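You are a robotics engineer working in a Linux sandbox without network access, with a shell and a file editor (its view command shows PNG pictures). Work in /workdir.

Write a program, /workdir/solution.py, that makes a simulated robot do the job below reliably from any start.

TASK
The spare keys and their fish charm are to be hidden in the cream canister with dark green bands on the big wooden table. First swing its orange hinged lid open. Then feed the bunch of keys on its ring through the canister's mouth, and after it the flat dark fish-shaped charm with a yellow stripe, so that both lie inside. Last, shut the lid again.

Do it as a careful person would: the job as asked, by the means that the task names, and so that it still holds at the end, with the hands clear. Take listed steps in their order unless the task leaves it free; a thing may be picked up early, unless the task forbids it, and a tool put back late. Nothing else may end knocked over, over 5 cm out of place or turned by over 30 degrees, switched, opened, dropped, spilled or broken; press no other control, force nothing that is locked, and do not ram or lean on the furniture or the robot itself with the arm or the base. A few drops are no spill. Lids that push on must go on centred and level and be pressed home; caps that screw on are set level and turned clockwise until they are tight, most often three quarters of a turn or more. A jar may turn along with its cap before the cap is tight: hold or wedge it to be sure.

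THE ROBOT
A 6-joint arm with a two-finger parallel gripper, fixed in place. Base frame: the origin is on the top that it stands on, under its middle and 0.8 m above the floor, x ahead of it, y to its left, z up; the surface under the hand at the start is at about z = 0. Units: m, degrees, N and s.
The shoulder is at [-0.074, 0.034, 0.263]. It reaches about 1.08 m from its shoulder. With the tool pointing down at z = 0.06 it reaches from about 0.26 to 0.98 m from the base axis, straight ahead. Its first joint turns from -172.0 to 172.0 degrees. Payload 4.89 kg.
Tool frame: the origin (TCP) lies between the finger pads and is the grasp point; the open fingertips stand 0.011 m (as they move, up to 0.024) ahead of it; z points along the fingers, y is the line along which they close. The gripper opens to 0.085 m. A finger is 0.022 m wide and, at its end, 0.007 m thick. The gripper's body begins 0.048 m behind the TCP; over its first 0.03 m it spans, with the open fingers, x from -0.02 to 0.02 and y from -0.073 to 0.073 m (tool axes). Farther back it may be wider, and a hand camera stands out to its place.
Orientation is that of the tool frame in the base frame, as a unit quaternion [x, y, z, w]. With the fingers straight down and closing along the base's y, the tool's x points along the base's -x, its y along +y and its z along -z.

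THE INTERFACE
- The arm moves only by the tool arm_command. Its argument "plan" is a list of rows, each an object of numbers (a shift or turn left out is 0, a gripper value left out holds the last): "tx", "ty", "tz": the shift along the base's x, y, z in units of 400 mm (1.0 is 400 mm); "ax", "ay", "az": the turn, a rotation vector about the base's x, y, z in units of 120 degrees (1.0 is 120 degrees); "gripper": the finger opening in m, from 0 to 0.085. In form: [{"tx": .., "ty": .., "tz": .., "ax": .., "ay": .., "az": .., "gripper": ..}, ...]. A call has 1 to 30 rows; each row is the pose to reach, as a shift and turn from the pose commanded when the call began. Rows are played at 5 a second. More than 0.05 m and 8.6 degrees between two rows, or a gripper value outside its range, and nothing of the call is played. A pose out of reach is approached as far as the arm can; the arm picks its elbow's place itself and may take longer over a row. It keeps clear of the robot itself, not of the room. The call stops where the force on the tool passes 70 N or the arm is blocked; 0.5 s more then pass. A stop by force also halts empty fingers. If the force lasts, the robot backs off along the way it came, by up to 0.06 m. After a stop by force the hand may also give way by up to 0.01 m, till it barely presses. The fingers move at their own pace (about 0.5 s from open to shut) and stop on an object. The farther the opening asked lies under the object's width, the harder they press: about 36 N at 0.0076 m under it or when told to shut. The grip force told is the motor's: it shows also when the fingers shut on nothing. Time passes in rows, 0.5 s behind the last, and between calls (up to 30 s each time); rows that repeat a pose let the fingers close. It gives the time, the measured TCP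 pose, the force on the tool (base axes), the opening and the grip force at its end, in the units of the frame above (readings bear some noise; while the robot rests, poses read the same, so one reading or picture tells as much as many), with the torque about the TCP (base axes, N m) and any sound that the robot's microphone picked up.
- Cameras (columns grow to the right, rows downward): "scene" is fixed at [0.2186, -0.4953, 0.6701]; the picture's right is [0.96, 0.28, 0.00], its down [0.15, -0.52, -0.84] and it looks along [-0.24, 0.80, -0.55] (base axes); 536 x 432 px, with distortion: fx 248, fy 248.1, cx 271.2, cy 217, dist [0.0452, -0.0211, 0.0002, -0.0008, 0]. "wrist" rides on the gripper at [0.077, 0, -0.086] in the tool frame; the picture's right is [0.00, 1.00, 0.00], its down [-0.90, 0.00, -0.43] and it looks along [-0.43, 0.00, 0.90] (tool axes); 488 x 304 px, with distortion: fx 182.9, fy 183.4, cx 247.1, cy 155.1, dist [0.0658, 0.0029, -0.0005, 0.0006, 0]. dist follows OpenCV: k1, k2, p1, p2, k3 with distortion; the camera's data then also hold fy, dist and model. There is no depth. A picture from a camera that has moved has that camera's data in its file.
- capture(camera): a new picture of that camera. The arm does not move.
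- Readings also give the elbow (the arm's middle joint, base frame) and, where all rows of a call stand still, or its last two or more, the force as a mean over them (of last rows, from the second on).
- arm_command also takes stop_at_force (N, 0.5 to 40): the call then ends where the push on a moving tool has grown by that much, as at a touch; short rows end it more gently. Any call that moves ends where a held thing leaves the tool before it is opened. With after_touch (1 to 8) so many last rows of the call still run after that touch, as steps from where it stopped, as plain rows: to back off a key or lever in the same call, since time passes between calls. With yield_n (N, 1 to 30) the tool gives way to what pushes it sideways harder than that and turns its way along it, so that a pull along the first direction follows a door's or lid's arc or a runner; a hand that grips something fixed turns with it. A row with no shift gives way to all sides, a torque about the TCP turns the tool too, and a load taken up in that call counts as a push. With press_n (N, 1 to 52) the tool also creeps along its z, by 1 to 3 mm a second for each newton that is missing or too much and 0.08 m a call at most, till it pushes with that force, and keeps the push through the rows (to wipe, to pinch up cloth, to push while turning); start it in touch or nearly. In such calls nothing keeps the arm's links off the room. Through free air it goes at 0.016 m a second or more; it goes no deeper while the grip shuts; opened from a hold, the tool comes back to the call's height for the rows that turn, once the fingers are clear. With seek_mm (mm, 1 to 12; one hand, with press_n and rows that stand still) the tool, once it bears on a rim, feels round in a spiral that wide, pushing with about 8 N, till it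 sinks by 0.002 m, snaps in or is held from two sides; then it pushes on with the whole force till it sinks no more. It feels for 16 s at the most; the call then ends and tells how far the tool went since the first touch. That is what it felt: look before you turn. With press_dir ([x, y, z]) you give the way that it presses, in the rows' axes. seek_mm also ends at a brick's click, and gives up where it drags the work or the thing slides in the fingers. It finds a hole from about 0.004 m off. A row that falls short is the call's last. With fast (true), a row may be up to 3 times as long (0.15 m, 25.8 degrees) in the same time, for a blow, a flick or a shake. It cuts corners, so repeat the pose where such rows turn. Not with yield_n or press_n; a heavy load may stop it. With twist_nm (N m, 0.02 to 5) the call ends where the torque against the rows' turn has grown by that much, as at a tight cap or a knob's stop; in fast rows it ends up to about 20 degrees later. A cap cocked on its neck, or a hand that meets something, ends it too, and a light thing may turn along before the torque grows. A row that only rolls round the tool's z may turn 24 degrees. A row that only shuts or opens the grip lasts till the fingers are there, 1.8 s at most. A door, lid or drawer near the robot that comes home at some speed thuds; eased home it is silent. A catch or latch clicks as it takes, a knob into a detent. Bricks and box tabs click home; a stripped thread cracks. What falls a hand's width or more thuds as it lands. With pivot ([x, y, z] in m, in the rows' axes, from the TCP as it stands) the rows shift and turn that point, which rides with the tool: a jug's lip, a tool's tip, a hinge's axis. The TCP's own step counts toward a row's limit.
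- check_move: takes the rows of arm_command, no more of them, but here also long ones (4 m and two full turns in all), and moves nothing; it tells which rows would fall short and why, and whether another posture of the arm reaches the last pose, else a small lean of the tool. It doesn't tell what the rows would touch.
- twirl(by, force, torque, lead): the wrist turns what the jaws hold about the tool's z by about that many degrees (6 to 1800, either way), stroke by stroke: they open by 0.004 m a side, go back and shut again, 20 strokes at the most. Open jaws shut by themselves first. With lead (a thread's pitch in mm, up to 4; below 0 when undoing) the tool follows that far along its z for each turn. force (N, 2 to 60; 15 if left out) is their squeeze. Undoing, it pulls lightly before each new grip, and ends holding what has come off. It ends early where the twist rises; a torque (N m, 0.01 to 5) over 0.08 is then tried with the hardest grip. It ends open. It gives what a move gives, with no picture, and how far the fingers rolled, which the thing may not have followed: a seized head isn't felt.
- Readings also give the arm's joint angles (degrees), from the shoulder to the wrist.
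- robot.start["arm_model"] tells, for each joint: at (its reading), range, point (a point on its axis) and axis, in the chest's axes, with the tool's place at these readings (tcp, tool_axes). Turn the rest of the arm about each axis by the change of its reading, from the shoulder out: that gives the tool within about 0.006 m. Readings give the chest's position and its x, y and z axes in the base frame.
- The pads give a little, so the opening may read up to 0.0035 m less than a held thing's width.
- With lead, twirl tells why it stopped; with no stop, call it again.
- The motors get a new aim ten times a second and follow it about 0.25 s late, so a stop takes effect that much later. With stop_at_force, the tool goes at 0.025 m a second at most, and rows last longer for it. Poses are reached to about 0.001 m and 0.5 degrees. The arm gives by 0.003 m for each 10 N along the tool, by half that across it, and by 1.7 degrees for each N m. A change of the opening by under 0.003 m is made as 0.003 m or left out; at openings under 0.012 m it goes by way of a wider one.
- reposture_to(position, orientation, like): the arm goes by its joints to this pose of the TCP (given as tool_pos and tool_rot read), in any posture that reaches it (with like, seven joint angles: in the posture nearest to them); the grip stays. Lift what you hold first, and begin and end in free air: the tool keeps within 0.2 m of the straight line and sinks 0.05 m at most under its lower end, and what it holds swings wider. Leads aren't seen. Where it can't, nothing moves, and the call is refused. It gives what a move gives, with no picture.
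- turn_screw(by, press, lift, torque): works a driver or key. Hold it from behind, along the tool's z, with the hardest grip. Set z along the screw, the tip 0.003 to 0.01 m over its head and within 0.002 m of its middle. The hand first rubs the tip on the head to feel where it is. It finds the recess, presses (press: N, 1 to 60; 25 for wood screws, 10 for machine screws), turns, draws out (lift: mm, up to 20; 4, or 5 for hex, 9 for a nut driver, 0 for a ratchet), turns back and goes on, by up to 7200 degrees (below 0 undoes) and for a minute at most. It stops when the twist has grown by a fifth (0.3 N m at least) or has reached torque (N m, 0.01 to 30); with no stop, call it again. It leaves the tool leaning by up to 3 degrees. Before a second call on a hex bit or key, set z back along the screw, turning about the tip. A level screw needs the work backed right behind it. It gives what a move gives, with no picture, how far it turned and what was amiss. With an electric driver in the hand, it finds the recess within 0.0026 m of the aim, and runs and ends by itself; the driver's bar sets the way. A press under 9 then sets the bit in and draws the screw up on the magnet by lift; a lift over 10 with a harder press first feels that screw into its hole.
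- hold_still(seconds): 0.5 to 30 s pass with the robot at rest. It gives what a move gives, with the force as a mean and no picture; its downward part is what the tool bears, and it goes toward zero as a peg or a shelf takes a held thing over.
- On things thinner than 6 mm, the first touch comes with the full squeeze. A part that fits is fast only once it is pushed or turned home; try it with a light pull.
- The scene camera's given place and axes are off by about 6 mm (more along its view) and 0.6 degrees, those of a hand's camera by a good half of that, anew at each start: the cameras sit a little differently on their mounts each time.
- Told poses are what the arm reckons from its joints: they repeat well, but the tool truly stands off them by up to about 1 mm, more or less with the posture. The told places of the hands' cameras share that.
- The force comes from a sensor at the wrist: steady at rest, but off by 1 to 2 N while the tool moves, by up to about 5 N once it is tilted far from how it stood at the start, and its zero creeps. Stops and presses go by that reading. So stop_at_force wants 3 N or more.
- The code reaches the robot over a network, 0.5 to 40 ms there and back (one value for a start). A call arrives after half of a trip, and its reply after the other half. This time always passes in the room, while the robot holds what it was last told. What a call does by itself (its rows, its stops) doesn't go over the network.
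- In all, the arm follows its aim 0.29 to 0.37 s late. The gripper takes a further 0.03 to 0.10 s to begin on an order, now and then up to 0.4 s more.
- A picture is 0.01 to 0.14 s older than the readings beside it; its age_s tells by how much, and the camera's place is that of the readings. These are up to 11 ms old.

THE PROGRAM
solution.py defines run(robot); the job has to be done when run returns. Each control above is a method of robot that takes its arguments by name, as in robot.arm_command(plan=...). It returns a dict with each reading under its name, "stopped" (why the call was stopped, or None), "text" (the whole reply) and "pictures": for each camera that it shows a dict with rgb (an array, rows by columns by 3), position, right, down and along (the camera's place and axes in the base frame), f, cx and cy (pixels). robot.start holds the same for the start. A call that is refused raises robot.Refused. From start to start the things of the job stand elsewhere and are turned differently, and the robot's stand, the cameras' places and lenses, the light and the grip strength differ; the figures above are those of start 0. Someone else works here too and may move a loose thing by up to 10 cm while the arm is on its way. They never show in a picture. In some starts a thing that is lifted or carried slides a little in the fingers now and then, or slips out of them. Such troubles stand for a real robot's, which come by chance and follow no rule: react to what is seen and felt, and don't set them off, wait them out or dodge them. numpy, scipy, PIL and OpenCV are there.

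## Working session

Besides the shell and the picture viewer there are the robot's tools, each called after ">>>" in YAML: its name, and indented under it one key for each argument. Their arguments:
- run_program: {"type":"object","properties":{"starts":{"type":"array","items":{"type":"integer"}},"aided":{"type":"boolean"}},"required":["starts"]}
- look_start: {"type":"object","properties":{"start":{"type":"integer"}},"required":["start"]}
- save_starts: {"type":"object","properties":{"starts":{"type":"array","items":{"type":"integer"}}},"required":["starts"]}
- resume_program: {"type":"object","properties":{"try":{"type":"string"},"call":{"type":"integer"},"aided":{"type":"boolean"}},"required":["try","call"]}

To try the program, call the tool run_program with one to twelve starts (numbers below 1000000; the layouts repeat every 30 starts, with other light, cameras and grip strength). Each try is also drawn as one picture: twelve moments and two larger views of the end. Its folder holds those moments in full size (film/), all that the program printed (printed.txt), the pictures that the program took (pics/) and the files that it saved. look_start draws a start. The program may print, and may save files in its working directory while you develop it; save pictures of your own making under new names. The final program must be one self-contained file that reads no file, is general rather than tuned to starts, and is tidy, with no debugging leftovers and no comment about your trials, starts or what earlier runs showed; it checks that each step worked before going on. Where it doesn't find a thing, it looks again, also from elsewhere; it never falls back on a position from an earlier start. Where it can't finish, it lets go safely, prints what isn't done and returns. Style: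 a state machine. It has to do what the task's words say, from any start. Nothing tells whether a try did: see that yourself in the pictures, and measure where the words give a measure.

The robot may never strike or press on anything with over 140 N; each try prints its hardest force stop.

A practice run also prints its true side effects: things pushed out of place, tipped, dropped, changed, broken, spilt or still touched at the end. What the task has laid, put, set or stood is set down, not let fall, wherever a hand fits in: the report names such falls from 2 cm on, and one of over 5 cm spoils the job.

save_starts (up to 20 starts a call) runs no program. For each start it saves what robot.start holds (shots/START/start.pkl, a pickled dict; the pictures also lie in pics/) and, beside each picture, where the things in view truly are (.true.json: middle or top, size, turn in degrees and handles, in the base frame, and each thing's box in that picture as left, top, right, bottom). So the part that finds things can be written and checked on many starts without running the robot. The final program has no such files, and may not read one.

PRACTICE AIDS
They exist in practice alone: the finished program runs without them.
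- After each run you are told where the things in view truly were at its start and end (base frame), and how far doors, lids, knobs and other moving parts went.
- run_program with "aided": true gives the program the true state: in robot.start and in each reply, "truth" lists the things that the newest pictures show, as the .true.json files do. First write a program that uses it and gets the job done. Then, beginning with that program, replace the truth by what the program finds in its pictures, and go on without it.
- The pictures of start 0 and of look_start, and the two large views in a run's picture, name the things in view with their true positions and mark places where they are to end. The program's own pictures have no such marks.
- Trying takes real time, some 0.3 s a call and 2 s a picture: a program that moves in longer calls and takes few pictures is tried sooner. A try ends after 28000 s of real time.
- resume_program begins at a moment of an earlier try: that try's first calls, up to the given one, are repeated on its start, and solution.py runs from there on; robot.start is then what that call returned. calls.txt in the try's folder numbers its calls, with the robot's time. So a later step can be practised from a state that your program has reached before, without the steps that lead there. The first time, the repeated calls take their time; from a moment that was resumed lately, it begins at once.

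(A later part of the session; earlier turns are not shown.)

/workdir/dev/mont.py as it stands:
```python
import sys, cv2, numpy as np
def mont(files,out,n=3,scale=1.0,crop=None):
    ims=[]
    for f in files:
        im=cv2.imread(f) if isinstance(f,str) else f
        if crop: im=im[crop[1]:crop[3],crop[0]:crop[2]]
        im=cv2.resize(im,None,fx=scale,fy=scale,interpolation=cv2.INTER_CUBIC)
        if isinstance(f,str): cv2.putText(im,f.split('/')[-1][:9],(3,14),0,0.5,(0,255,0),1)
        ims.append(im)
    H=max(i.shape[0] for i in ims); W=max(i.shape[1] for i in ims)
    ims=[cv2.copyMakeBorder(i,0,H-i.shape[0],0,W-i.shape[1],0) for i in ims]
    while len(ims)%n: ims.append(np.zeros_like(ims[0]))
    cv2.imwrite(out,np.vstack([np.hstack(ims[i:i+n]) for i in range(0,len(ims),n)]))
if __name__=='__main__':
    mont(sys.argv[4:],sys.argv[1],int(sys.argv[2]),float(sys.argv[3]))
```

>>> run_program:
  starts: [336,337,338,339,340,341,342,343,344,345,346,347]

```text
start 336: the program ran to its end; ended at 266 s after 118 calls; force stops 0; side effects: none; picture: runs/039_start336/film.png
truly, at the start (base frame, m): tea canister lid middle [0.448, 0.479, 0.134], turned to -0.0 degrees (shut 0.0, open 110.0); bunch of keys middle [0.599, 0.384, 0.003], turned -46.0 degrees; tea canister middle [0.447, 0.479, 0.065], turned 40.0 degrees; fish magnet middle [0.632, 0.561, 0.003], turned -135.0 degrees; walnut cracker lever middle [-0.161, 0.755, 0.213], turned to 98.0 degrees (shut 0.0, open 100.0)
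truly, at the end (base frame, m): tea canister lid middle [0.356, 0.513, 0.134], turned to -0.0 degrees (shut 0.0, open 110.0); walnut middle [0.277, 0.49, 0.016], turned 168.0 degrees; walnut middle [0.246, 0.522, 0.016], turned 35.0 degrees; shelled walnut middle [0.36, 0.601, 0.006], turned -135.0 degrees; shelled walnut middle [0.335, 0.626, 0.006], turned -135.0 degrees; brass pestle middle [0.237, 0.704, 0.075], turned -135.0 degrees; walnut middle [0.247, 0.459, 0.016], turned -142.0 degrees; walnut middle [0.216, 0.492, 0.015], turned 58.0 degrees; shelled walnut middle [0.309, 0.652, 0.006], turned -135.0 degrees; shelled walnut middle [0.386, 0.626, 0.006], turned -135.0 degrees; shelled walnut middle [0.36, 0.652, 0.006], turned -135.0 degrees; shelled walnut middle [0.335, 0.677, 0.006], turned -135.0 degrees; cork middle [0.318, 0.361, 0.015], turned -135.0 degrees; brass mortar middle [0.12, 0.672, 0.031], turned -135.0 degrees; steel catch bowl middle [0.467, 0.764, 0.023], turned 149.0 degrees; pomegranate middle [0.107, 0.36, 0.034], turned -66.0 degrees
truly, parts that move: tea canister lid turns from 0 (shut) to 110 (open) degrees: -0 at the start, -0 to 104.7 on the way, -0 at the end; walnut cracker lever turns from 0 (shut) to 100 (open) degrees: 98 at the start, 98 to 98 on the way, 98 at the end
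LIFT_LID: the fingers missed the tab
CHECK_CANISTER: the canister has to be looked at in its new place
FEED: the bunch of keys slipped out of the fingers

start 337: the program ran to its end; ended at 238 s after 109 calls; force stops 0; side effects: none; picture: runs/039_start337/film.png
truly, at the start (base frame, m): tea canister lid middle [0.06, 0.549, 0.134], turned to -0.0 degrees (shut 0.0, open 110.0); bunch of keys middle [0.097, 0.754, 0.003], turned -107.0 degrees; tea canister middle [0.059, 0.549, 0.065], turned 80.0 degrees; fish magnet middle [0.0, 0.893, 0.003], turned -90.0 degrees; pomegranate middle [-0.319, 0.381, 0.034], turned 126.0 degrees; walnut cracker lever middle [-0.698, 0.47, 0.213], turned to 98.0 degrees (shut 0.0, open 100.0); pomegranate middle [-0.229, 0.38, 0.034], turned -21.0 degrees; pomegranate middle [-0.317, 0.293, 0.034], turned 47.0 degrees; pomegranate middle [-0.229, 0.293, 0.035], turned 50.0 degrees; walnut middle [-0.245, 0.551, 0.015], turned 103.0 degrees; brass mortar middle [-0.44, 0.61, 0.031], turned -90.0 degrees; walnut middle [-0.245, 0.594, 0.016], turned 80.0 degrees; walnut middle [-0.2, 0.55, 0.016], turned -97.0 degrees
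truly, at the end (base frame, m): tea canister lid middle [0.061, 0.549, 0.134], turned to -0.0 degrees (shut 0.0, open 110.0); tea canister middle [0.06, 0.549, 0.065], turned 79.0 degrees; walnut middle [-0.2, 0.55, 0.016], turned -97.0 degrees; walnut middle [-0.2, 0.593, 0.016], turned -147.0 degrees; walnut middle [-0.245, 0.551, 0.015], turned 103.0 degrees; walnut middle [-0.245, 0.594, 0.016], turned 80.0 degrees; pomegranate middle [-0.229, 0.38, 0.034], turned -21.0 degrees; shelled walnut middle [-0.22, 0.73, 0.006], turned -90.0 degrees; shelled walnut middle [-0.22, 0.766, 0.006], turned -90.0 degrees; shelled walnut middle [-0.256, 0.73, 0.006], turned -90.0 degrees; pomegranate middle [-0.229, 0.293, 0.035], turned 50.0 degrees; pomegranate middle [-0.319, 0.381, 0.034], turned 126.0 degrees; shelled walnut middle [-0.292, 0.766, 0.006], turned -90.0 degrees
truly, parts that move: tea canister lid turns from 0 (shut) to 110 (open) degrees: -0 at the start, -0 to 105.7 on the way, -0 at the end; walnut cracker lever turns from 0 (shut) to 100 (open) degrees: 98 at the start, 98 to 98 on the way, 98 at the end
FIND_CANISTER: there is no free way to the next place
FIND_CANISTER: there is no free way to the next place

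start 338: the program ran to its end; ended at 209 s after 85 calls; force stops 0; side effects: none; picture: runs/039_start338/film.png
truly, at the start (base frame, m): tea canister lid middle [0.513, 0.59, 0.134], turned to -0.0 degrees (shut 0.0, open 110.0); bunch of keys middle [0.356, 0.357, 0.003], turned -160.0 degrees; tea canister middle [0.513, 0.591, 0.065], turned -39.0 degrees; fish magnet middle [0.738, 0.667, 0.003], turned -135.0 degrees; cork middle [0.424, 0.467, 0.015], turned -135.0 degrees
truly, at the end (base frame, m): tea canister lid middle [0.512, 0.591, 0.134], turned to -0.0 degrees (shut 0.0, open 110.0); tea canister middle [0.513, 0.592, 0.065], turned -39.0 degrees; shelled walnut middle [0.466, 0.707, 0.006], turned -135.0 degrees; shelled walnut middle [0.492, 0.732, 0.006], turned -135.0 degrees; shelled walnut middle [0.441, 0.732, 0.006], turned -135.0 degrees; shelled walnut middle [0.466, 0.758, 0.006], turned -135.0 degrees; walnut middle [0.383, 0.596, 0.016], turned 168.0 degrees; shelled walnut middle [0.416, 0.758, 0.006], turned -135.0 degrees; walnut middle [0.353, 0.628, 0.016], turned 35.0 degrees; shelled walnut middle [0.441, 0.783, 0.006], turned -135.0 degrees; walnut middle [0.353, 0.565, 0.016], turned -142.0 degrees; cork middle [0.424, 0.467, 0.015], turned -135.0 degrees; walnut middle [0.322, 0.598, 0.015], turned 58.0 degrees; brass pestle middle [0.343, 0.81, 0.075], turned -135.0 degrees; steel catch bowl middle [0.573, 0.87, 0.023], turned 149.0 degrees; ripe tomato middle [0.709, 0.922, 0.023], turned -151.0 degrees
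truly, parts that move: tea canister lid turns from 0 (shut) to 110 (open) degrees: -0 at the start, -0 to 105.8 on the way, -0 at the end

start 339: the program ran to its end; ended at 262 s after 111 calls; force stops 0; side effects: none; picture: runs/039_start339/film.png
truly, at the start (base frame, m): tea canister lid middle [0.512, -0.411, 0.134], turned to -0.0 degrees (shut 0.0, open 110.0); bunch of keys middle [0.316, -0.501, 0.003], turned -125.0 degrees; tea canister middle [0.513, -0.411, 0.065], turned -107.0 degrees; fish magnet middle [0.526, -0.596, 0.003], turned 135.0 degrees; walnut middle [0.456, -0.181, 0.015], turned -32.0 degrees; walnut middle [0.424, -0.212, 0.016], turned 128.0 degrees; pomegranate middle [0.324, -0.071, 0.034], turned -156.0 degrees; walnut middle [0.487, -0.211, 0.016], turned -55.0 degrees; walnut middle [0.455, -0.242, 0.016], turned 78.0 degrees; pomegranate middle [0.389, -0.009, 0.034], turned -9.0 degrees; cork middle [0.325, -0.283, 0.015], turned 135.0 degrees; brass pestle middle [0.668, -0.202, 0.075], turned 135.0 degrees; pomegranate middle [0.263, -0.01, 0.035], turned -85.0 degrees; pomegranate middle [0.325, 0.053, 0.034], turned -88.0 degrees; brass mortar middle [0.636, -0.085, 0.031], turned 135.0 degrees
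truly, at the end (base frame, m): tea canister lid middle [0.475, -0.347, 0.134], turned to -0.0 degrees (shut 0.0, open 110.0); tea canister middle [0.476, -0.348, 0.065], turned -106.0 degrees; shelled walnut middle [0.565, -0.325, 0.006], turned 135.0 degrees; shelled walnut middle [0.591, -0.35, 0.006], turned 135.0 degrees; shelled walnut middle [0.591, -0.3, 0.006], turned 135.0 degrees; shelled walnut middle [0.616, -0.325, 0.006], turned 135.0 degrees; shelled walnut middle [0.616, -0.274, 0.006], turned 135.0 degrees; walnut middle [0.455, -0.242, 0.016], turned 78.0 degrees; shelled walnut middle [0.642, -0.3, 0.006], turned 135.0 degrees; walnut middle [0.487, -0.211, 0.016], turned -55.0 degrees; brass pestle middle [0.668, -0.202, 0.075], turned 135.0 degrees; walnut middle [0.424, -0.212, 0.016], turned 128.0 degrees; walnut middle [0.456, -0.181, 0.015], turned -32.0 degrees; steel catch bowl middle [0.728, -0.431, 0.023], turned 59.0 degrees; cork middle [0.325, -0.283, 0.015], turned 135.0 degrees; brass mortar middle [0.636, -0.085, 0.031], turned 135.0 degrees
truly, parts that move: tea canister lid turns from 0 (shut) to 110 (open) degrees: -0 at the start, -0 to 105.5 on the way, -0 at the end
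LIFT_LID: the canister is not where it was
FEED: the bunch of keys slipped out of the fingers

start 340: the program ran to its end; ended at 322 s after 135 calls; force stops 0; side effects: none; picture: runs/039_start340/film.png
truly, at the start (base frame, m): tea canister lid middle [0.547, 0.617, 0.134], turned to -0.0 degrees (shut 0.0, open 110.0); bunch of keys middle [0.515, 0.351, 0.003], turned -174.0 degrees; tea canister middle [0.548, 0.616, 0.065], turned -126.0 degrees; fish magnet middle [0.596, 0.526, 0.003], turned -135.0 degrees; brass pestle middle [0.202, 0.668, 0.075], turned -135.0 degrees; shelled walnut middle [0.3, 0.591, 0.006], turned -135.0 degrees; shelled walnut middle [0.325, 0.565, 0.006], turned -135.0 degrees; shelled walnut middle [0.274, 0.616, 0.006], turned -135.0 degrees; shelled walnut middle [0.325, 0.616, 0.006], turned -135.0 degrees; shelled walnut middle [0.35, 0.591, 0.006], turned -135.0 degrees; shelled walnut middle [0.3, 0.642, 0.006], turned -135.0 degrees; walnut middle [0.211, 0.487, 0.016], turned 35.0 degrees; walnut middle [0.242, 0.455, 0.016], turned 168.0 degrees; walnut middle [0.181, 0.456, 0.015], turned 58.0 degrees; walnut middle [0.212, 0.424, 0.016], turned -142.0 degrees; brass mortar middle [0.085, 0.636, 0.031], turned -135.0 degrees
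truly, at the end (base frame, m): tea canister lid middle [0.5, 0.563, 0.134], turned to -0.0 degrees (shut 0.0, open 110.0); tea canister middle [0.501, 0.563, 0.065], turned -122.0 degrees; shelled walnut middle [0.35, 0.591, 0.006], turned -135.0 degrees; shelled walnut middle [0.325, 0.565, 0.006], turned -135.0 degrees; steel catch bowl middle [0.431, 0.728, 0.023], turned 149.0 degrees; shelled walnut middle [0.325, 0.616, 0.006], turned -135.0 degrees; ripe tomato middle [0.568, 0.78, 0.023], turned -151.0 degrees; shelled walnut middle [0.3, 0.591, 0.006], turned -135.0 degrees; ripe tomato middle [0.52, 0.829, 0.024], turned -176.0 degrees; walnut middle [0.242, 0.455, 0.016], turned 168.0 degrees; ripe tomato middle [0.615, 0.827, 0.024], turned -125.0 degrees; cork middle [0.283, 0.325, 0.015], turned -135.0 degrees; walnut middle [0.211, 0.487, 0.016], turned 35.0 degrees; brass pestle middle [0.202, 0.668, 0.075], turned -135.0 degrees; walnut middle [0.212, 0.424, 0.016], turned -142.0 degrees; ripe tomato middle [0.568, 0.875, 0.024], turned -51.0 degrees
truly, parts that move: tea canister lid turns from 0 (shut) to 110 (open) degrees: -0 at the start, -0 to 105.1 on the way, -0 at the end
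PUSH_LID_OPEN: the canister is not where it was
PICK: the bunch of keys slipped out of the fingers
FEED: the bunch of keys slipped out of the fingers

start 341: the program ran to its end; ended at 214 s after 95 calls; force stops 0; side effects: none; picture: runs/039_start341/film.png
truly, at the start (base frame, m): tea canister lid middle [0.423, 0.529, 0.134], turned to -0.0 degrees (shut 0.0, open 110.0); bunch of keys middle [0.568, 0.499, 0.003], turned -141.0 degrees; tea canister middle [0.423, 0.53, 0.065], turned 22.0 degrees; fish magnet middle [0.632, 0.561, 0.003], turned -135.0 degrees; cork middle [0.318, 0.361, 0.015], turned -135.0 degrees
truly, at the end (base frame, m): tea canister lid middle [0.476, 0.582, 0.134], turned to -0.0 degrees (shut 0.0, open 110.0); tea canister middle [0.476, 0.583, 0.065], turned 21.0 degrees; shelled walnut middle [0.386, 0.626, 0.006], turned -135.0 degrees; shelled walnut middle [0.36, 0.652, 0.006], turned -135.0 degrees; shelled walnut middle [0.36, 0.601, 0.006], turned -135.0 degrees; shelled walnut middle [0.335, 0.626, 0.006], turned -135.0 degrees; steel catch bowl middle [0.467, 0.764, 0.023], turned 149.0 degrees; shelled walnut middle [0.335, 0.677, 0.006], turned -135.0 degrees; shelled walnut middle [0.309, 0.652, 0.006], turned -135.0 degrees; brass pestle middle [0.237, 0.704, 0.075], turned -135.0 degrees; walnut middle [0.277, 0.49, 0.016], turned 168.0 degrees; walnut middle [0.246, 0.522, 0.016], turned 35.0 degrees; ripe tomato middle [0.603, 0.816, 0.023], turned -151.0 degrees; ripe tomato middle [0.555, 0.864, 0.024], turned -176.0 degrees; walnut middle [0.247, 0.459, 0.016], turned -142.0 degrees; walnut middle [0.216, 0.492, 0.015], turned 58.0 degrees
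truly, parts that move: tea canister lid turns from 0 (shut) to 110 (open) degrees: -0 at the start, -0 to 106.4 on the way, -0 at the end
LIFT_LID: the fingers missed the tab
CHECK_CANISTER: the canister has to be looked at in its new place

start 342: the program ran to its end; ended at 236 s after 92 calls; force stops 0; side effects: none; picture: runs/039_start342/film.png
truly, at the start (base frame, m): tea canister lid middle [0.46, 0.49, 0.134], turned to -0.0 degrees (shut 0.0, open 110.0); bunch of keys middle [0.602, 0.432, 0.003], turned 120.0 degrees; tea canister middle [0.461, 0.489, 0.065], turned -122.0 degrees; fish magnet middle [0.632, 0.561, 0.003], turned -135.0 degrees; walnut middle [0.247, 0.459, 0.016], turned -142.0 degrees; walnut middle [0.277, 0.49, 0.016], turned 168.0 degrees; walnut middle [0.216, 0.492, 0.015], turned 58.0 degrees; walnut middle [0.246, 0.522, 0.016], turned 35.0 degrees
truly, at the end (base frame, m): tea canister lid middle [0.461, 0.491, 0.134], turned to -0.0 degrees (shut 0.0, open 110.0); tea canister middle [0.462, 0.491, 0.065], turned -122.0 degrees; cork middle [0.318, 0.361, 0.015], turned -135.0 degrees; shelled walnut middle [0.36, 0.601, 0.006], turned -135.0 degrees; shelled walnut middle [0.386, 0.626, 0.006], turned -135.0 degrees; walnut middle [0.277, 0.49, 0.016], turned 168.0 degrees; shelled walnut middle [0.335, 0.626, 0.006], turned -135.0 degrees; shelled walnut middle [0.36, 0.652, 0.006], turned -135.0 degrees; walnut middle [0.247, 0.459, 0.016], turned -142.0 degrees; walnut middle [0.246, 0.522, 0.016], turned 35.0 degrees; shelled walnut middle [0.309, 0.652, 0.006], turned -135.0 degrees; shelled walnut middle [0.335, 0.677, 0.006], turned -135.0 degrees; walnut middle [0.216, 0.492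, 0.015], turned 58.0 degrees; steel catch bowl middle [0.467, 0.764, 0.023], turned 149.0 degrees; brass pestle middle [0.237, 0.704, 0.075], turned -135.0 degrees; ripe tomato middle [0.603, 0.816, 0.023], turned -151.0 degrees
truly, parts that move: tea canister lid turns from 0 (shut) to 110 (open) degrees: -0 at the start, -0 to 105.8 on the way, -0 at the end

start 343: the program ran to its end; ended at 193 s after 85 calls; force stops 0; side effects: none; picture: runs/039_start343/film.png
truly, at the start (base frame, m): tea canister lid middle [0.436, 0.432, 0.134], turned to -0.0 degrees (shut 0.0, open 110.0); bunch of keys middle [0.39, 0.32, 0.003], turned 148.0 degrees; tea canister middle [0.436, 0.433, 0.065], turned 34.0 degrees; fish magnet middle [0.561, 0.561, 0.003], turned -135.0 degrees
truly, at the end (base frame, m): tea canister lid middle [0.436, 0.433, 0.134], turned to -0.0 degrees (shut 0.0, open 110.0); tea canister middle [0.435, 0.434, 0.065], turned 35.0 degrees; shelled walnut middle [0.29, 0.601, 0.006], turned -135.0 degrees; cork middle [0.247, 0.361, 0.015], turned -135.0 degrees; walnut middle [0.207, 0.49, 0.016], turned 168.0 degrees; shelled walnut middle [0.264, 0.626, 0.006], turned -135.0 degrees; walnut middle [0.176, 0.459, 0.016], turned -142.0 degrees; walnut middle [0.176, 0.522, 0.016], turned 35.0 degrees; shelled walnut middle [0.264, 0.677, 0.006], turned -135.0 degrees; walnut middle [0.145, 0.492, 0.015], turned 58.0 degrees; steel catch bowl middle [0.396, 0.764, 0.023], turned 149.0 degrees; brass pestle middle [0.166, 0.704, 0.075], turned -135.0 degrees; ripe tomato middle [0.532, 0.816, 0.023], turned -151.0 degrees; pomegranate middle [0.036, 0.36, 0.034], turned -66.0 degrees
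truly, parts that move: tea canister lid turns from 0 (shut) to 110 (open) degrees: -0 at the start, -0 to 105.1 on the way, -0 at the end

start 344: the program ran to its end; ended at 1112 s after 321 calls; force stops 0; side effects: none; picture: runs/039_start344/film.png
truly, at the start (base frame, m): tea canister lid middle [0.494, 0.477, 0.134], turned to -0.0 degrees (shut 0.0, open 110.0); bunch of keys middle [0.326, 0.284, 0.003], turned 136.0 degrees; tea canister middle [0.494, 0.478, 0.065], turned 9.0 degrees; fish magnet middle [0.702, 0.632, 0.003], turned -135.0 degrees
truly, at the end (base frame, m): tea canister lid middle [0.484, 0.548, 0.182], turned to 107.5 degrees (shut 0.0, open 110.0); bunch of keys middle [0.495, 0.475, 0.007], turned 77.0 degrees; tea canister middle [0.494, 0.477, 0.065], turned 8.0 degrees; fish magnet middle [0.517, 0.483, 0.026], turned -72.0 degrees; pomegranate middle [0.116, 0.369, 0.035], turned 5.0 degrees; pomegranate middle [0.177, 0.43, 0.034], turned -66.0 degrees; cork middle [0.389, 0.431, 0.015], turned -135.0 degrees; dried lime middle [0.078, 0.262, 0.015], turned 76.0 degrees; dried lime middle [0.046, 0.294, 0.015], turned 68.0 degrees; walnut middle [0.318, 0.53, 0.016], turned -142.0 degrees; pomegranate middle [0.053, 0.431, 0.034], turned 2.0 degrees; pomegranate middle [0.115, 0.495, 0.034], turned 81.0 degrees; dried lime middle [0.014, 0.325, 0.015], turned -73.0 degrees; walnut middle [0.287, 0.563, 0.015], turned 58.0 degrees; walnut middle [0.348, 0.561, 0.016], turned 168.0 degrees; walnut middle [0.317, 0.593, 0.016], turned 35.0 degrees
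truly, parts that move: tea canister lid turns from 0 (shut) to 110 (open) degrees: -0 at the start, -0 to 107.5 on the way, 107.5 at the end
CHECK_INSIDE: the fish did not arrive
FIND_THING: the fish cannot be found
FIND_THING: the fish cannot be found
FIND_THING: the fish cannot be found
FIND_THING: the fish cannot be found
FIND_THING: the fish cannot be found
FIND_THING: the fish cannot be found
FIND_THING: the fish cannot be found
FIND_THING: the fish cannot be found
FIND_THING: the fish cannot be found
FIND_THING: the fish cannot be found
FIND_THING: the fish cannot be found
FIND_THING: the fish cannot be found
FIND_THING: the fish cannot be found
FIND_THING: the fish cannot be found
FIND_THING: the fish cannot be found
FIND_THING: the fish cannot be found
Gave up at FIND_THING. Not done: the fish into the canister, the lid shut over them.

start 345: the program ran to its end; ended at 225 s after 98 calls; force stops 0; side effects: none; picture: runs/039_start345/film.png
truly, at the start (base frame, m): tea canister lid middle [0.108, 0.686, 0.134], turned to -0.0 degrees (shut 0.0, open 110.0); bunch of keys middle [0.03, 0.402, 0.003], turned -7.0 degrees; tea canister middle [0.107, 0.686, 0.065], turned 111.0 degrees; fish magnet middle [0.05, 0.843, 0.003], turned -90.0 degrees; cork middle [-0.03, 0.48, 0.015], turned -90.0 degrees
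truly, at the end (base frame, m): tea canister lid middle [0.086, 0.743, 0.134], turned to -0.0 degrees (shut 0.0, open 110.0); tea canister middle [0.085, 0.743, 0.065], turned 111.0 degrees; shelled walnut middle [-0.17, 0.716, 0.006], turned -90.0 degrees; shelled walnut middle [-0.17, 0.68, 0.006], turned -90.0 degrees; cork middle [-0.03, 0.48, 0.015], turned -90.0 degrees; shelled walnut middle [-0.206, 0.716, 0.006], turned -90.0 degrees; walnut middle [-0.15, 0.543, 0.016], turned -147.0 degrees; shelled walnut middle [-0.206, 0.68, 0.006], turned -90.0 degrees; walnut middle [-0.15, 0.5, 0.016], turned -97.0 degrees; shelled walnut middle [-0.242, 0.716, 0.006], turned -90.0 degrees; walnut middle [-0.195, 0.544, 0.016], turned 80.0 degrees; shelled walnut middle [-0.242, 0.68, 0.006], turned -90.0 degrees; steel catch bowl middle [-0.21, 0.87, 0.023], turned -166.0 degrees; walnut middle [-0.195, 0.501, 0.015], turned 103.0 degrees; ripe tomato middle [-0.15, 1.003, 0.023], turned -106.0 degrees; brass pestle middle [-0.33, 0.665, 0.075], turned -90.0 degrees
truly, parts that move: tea canister lid turns from 0 (shut) to 110 (open) degrees: -0 at the start, -0 to 106.6 on the way, -0 at the end
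LIFT_LID: the fingers missed the tab
CHECK_CANISTER: the canister has to be looked at in its new place

start 346: the program ran to its end; ended at 248 s after 106 calls; force stops 0; side effects: none; picture: runs/039_start346/film.png
truly, at the start (base frame, m): tea canister lid middle [0.118, 0.879, 0.134], turned to -0.0 degrees (shut 0.0, open 110.0); bunch of keys middle [0.108, 0.682, 0.003], turned 74.0 degrees; tea canister middle [0.117, 0.879, 0.065], turned 63.0 degrees; fish magnet middle [0.05, 0.993, 0.003], turned -90.0 degrees; cork middle [-0.03, 0.63, 0.015], turned -90.0 degrees
truly, at the end (base frame, m): tea canister lid middle [0.117, 0.879, 0.134], turned to -0.0 degrees (shut 0.0, open 110.0); tea canister middle [0.116, 0.88, 0.065], turned 61.0 degrees; cork middle [-0.03, 0.63, 0.015], turned -90.0 degrees; steel catch bowl middle [-0.21, 1.02, 0.023], turned -166.0 degrees; walnut middle [-0.15, 0.65, 0.016], turned -97.0 degrees; ripe tomato middle [-0.15, 1.153, 0.023], turned -106.0 degrees; brass pestle middle [-0.33, 0.815, 0.075], turned -90.0 degrees
truly, parts that move: tea canister lid turns from 0 (shut) to 110 (open) degrees: -0 at the start, -0 to 106.3 on the way, -0 at the end

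start 347: the program ran to its end; ended at 257 s after 107 calls; force stops 0; side effects: none; picture: runs/039_start347/film.png
truly, at the start (base frame, m): tea canister lid middle [0.091, 0.717, 0.134], turned to -0.0 degrees (shut 0.0, open 110.0); bunch of keys middle [0.099, 0.491, 0.003], turned 163.0 degrees; tea canister middle [0.091, 0.716, 0.065], turned -165.0 degrees; fish magnet middle [0.05, 0.893, 0.003], turned -90.0 degrees; cork middle [-0.03, 0.53, 0.015], turned -90.0 degrees; walnut middle [-0.15, 0.55, 0.016], turned -97.0 degrees; walnut middle [-0.15, 0.593, 0.016], turned -147.0 degrees; walnut middle [-0.195, 0.551, 0.015], turned 103.0 degrees; walnut middle [-0.195, 0.594, 0.016], turned 80.0 degrees; pomegranate middle [-0.179, 0.38, 0.034], turned -21.0 degrees; shelled walnut middle [-0.17, 0.73, 0.006], turned -90.0 degrees
truly, at the end (base frame, m): tea canister lid middle [0.091, 0.717, 0.134], turned to -0.0 degrees (shut 0.0, open 110.0); tea canister middle [0.091, 0.716, 0.065], turned -165.0 degrees; cork middle [-0.03, 0.53, 0.015], turned -90.0 degrees; walnut middle [-0.15, 0.593, 0.016], turned -147.0 degrees; walnut middle [-0.15, 0.55, 0.016], turned -97.0 degrees; shelled walnut middle [-0.17, 0.73, 0.006], turned -90.0 degrees; shelled walnut middle [-0.17, 0.766, 0.006], turned -90.0 degrees; walnut middle [-0.195, 0.594, 0.016], turned 80.0 degrees; walnut middle [-0.195, 0.551, 0.015], turned 103.0 degrees; shelled walnut middle [-0.206, 0.73, 0.006], turned -90.0 degrees; shelled walnut middle [-0.206, 0.766, 0.006], turned -90.0 degrees; shelled walnut middle [-0.242, 0.73, 0.006], turned -90.0 degrees; shelled walnut middle [-0.242, 0.766, 0.006], turned -90.0 degrees
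truly, parts that move: tea canister lid turns from 0 (shut) to 110 (open) degrees: -0 at the start, -0 to 106.5 on the way, -0 at the end
```

```bash
cd /workdir; cat runs/039_start344/calls.txt | sed -n 55,100p | cut -c1-200; ls runs/039_start344/pics | head -80; cat dev/showpics.py; cat dev/inside.py
```

```text
55 139.1 s arm_command
56 141.1 s arm_command
57 144.2 s arm_command
58 145.1 s arm_command
59 146.9 s arm_command
60 148.5 s arm_command
61 150.8 s arm_command
62 162.2 s arm_command
63 162.2 s capture
64 163.6 s arm_command
65 167.6 s arm_command
66 167.6 s capture
67 168.9 s arm_command
68 170.3 s arm_command
69 171.6 s arm_command
70 176.5 s arm_command
71 176.5 s capture
72 183.3 s arm_command
73 183.3 s capture
74 188.6 s arm_command
75 189.8 s arm_command
76 192.1 s arm_command
77 192.1 s capture
78 195.5 s arm_command
79 211.0 s arm_command
80 211.0 s capture
81 213.6 s arm_command
82 223.5 s arm_command
83 225.2 s arm_command
84 231.2 s arm_command
85 231.2 s capture
86 235.2 s arm_command
87 238.0 s arm_command
88 243.7 s arm_command
89 243.7 s capture
90 251.1 s arm_command
91 253.3 s arm_command
92 253.3 s capture
93 258.7 s arm_command
94 262.1 s arm_command
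95 264.5 s arm_command
96 264.5 s capture
97 267.4 s arm_command
98 276.7 s arm_command
99 278.7 s arm_command
100 280.4 s arm_command
000_scene.json
000_scene.png
000_wrist.json
000_wrist.png
002_wrist.json
002_wrist.png
005_wrist.json
005_wrist.png
009_wrist.json
009_wrist.png
013_wrist.json
013_wrist.png
027_wrist.json
027_wrist.png
029_wrist.json
029_wrist.png
036_wrist.json
036_wrist.png
040_wrist.json
040_wrist.png
042_wrist.json
042_wrist.png
055_wrist.json
055_wrist.png
059_wrist.json
059_wrist.png
064_wrist.json
064_wrist.png
068_wrist.json
068_wrist.png
072_wrist.json
072_wrist.png
083_wrist.json
083_wrist.png
086_wrist.json
086_wrist.png
092_wrist.json
092_wrist.png
095_wrist.json
095_wrist.png
099_wrist.json
099_wrist.png
104_wrist.json
104_wrist.png
110_wrist.json
110_wrist.png
115_wrist.json
115_wrist.png
119_wrist.json
119_wrist.png
124_wrist.json
124_wrist.png
131_wrist.json
131_wrist.png
134_wrist.json
134_wrist.png
139_wrist.json
139_wrist.png
144_wrist.json
144_wrist.png
146_wrist.json
146_wrist.png
152_wrist.json
152_wrist.png
156_wrist.json
156_wrist.png
160_wrist.json
160_wrist.png
166_wrist.json
166_wrist.png
170_wrist.json
170_wrist.png
173_wrist.json
173_wrist.png
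178_wrist.json
178_wrist.png
185_wrist.json
185_wrist.png
188_wrist.json
188_wrist.png
import sys,json,cv2,numpy as np
run=sys.argv[1]; ims=[]
for n in sys.argv[2:]:
    im=cv2.imread(f'/workdir/runs/{run}/pics/{int(n):03d}_wrist.png'); j=json.load(open(f'/workdir/runs/{run}/pics/{int(n):03d}_wrist.json'))
    cv2.putText(im,f"{n} {j['position']}",(4,14),0,0.45,(0,255,255),1); ims.append(im)
while len(ims)%3: ims.append(ims[0]*0)
cv2.imwrite('/workdir/pics/show.png',np.vstack([np.hstack(ims[i:i+3]) for i in range(0,len(ims),3)]))
# montage for unaided runs: the last picture straight through the mouth, and the last picture of all
import sys,glob,json,cv2,numpy as np
sys.path.insert(0,'/workdir/dev')
from mont import mont
ims=[]
def crop(f,P,size=0.075):
    j=json.load(open(f[:-3]+'json')); im=cv2.imread(f); A=np.array([j['right'],j['down'],j['along']]); q=A@(P-np.array(j['position']))
    c=np.array([j['cx']+j['f']*q[0]/q[2],j['cy']+j['f']*q[1]/q[2]]); r=j['f']*size/q[2]; s=200/(2*r)
    return cv2.warpAffine(im,np.float32([[s,0,100-s*c[0]],[0,s,100-s*c[1]]]),(200,200),flags=cv2.INTER_CUBIC)
for run in [r for a in sys.argv[1:] for r in sorted(glob.glob(f'/workdir/runs/{a}*'))]:
    F=sorted(glob.glob(run+'/pics/*wrist.png')); J=[json.load(open(f[:-3]+'json')) for f in F]
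    def aim(j,z):
        e=np.array(j['position']); return np.array([e[0],e[1],z])
    top=aim(J[-1],0.135); pick=None
    for f,j in list(zip(F,J))[::-1]:
        e=np.array(j['position'])
        if abs(e[2]-0.30)<0.008 and np.linalg.norm(e[:2]-top[:2])<0.06: pick=f; break
    a=crop(pick,aim(json.load(open(pick[:-3]+'json')),0.01),0.06) if pick else np.zeros((200,200,3),np.uint8)
    a=np.uint8(np.clip(a*(170/max(np.percentile(a[60:140,60:140],85),1)),0,255))
    cv2.putText(a,run.split('start')[1]+' '+(pick or '')[-13:-10],(3,14),0,0.5,(0,0,255),2); ims+=[a,crop(F[-1],top,0.1)]
mont(ims,'/workdir/pics/inside.png',8)
```

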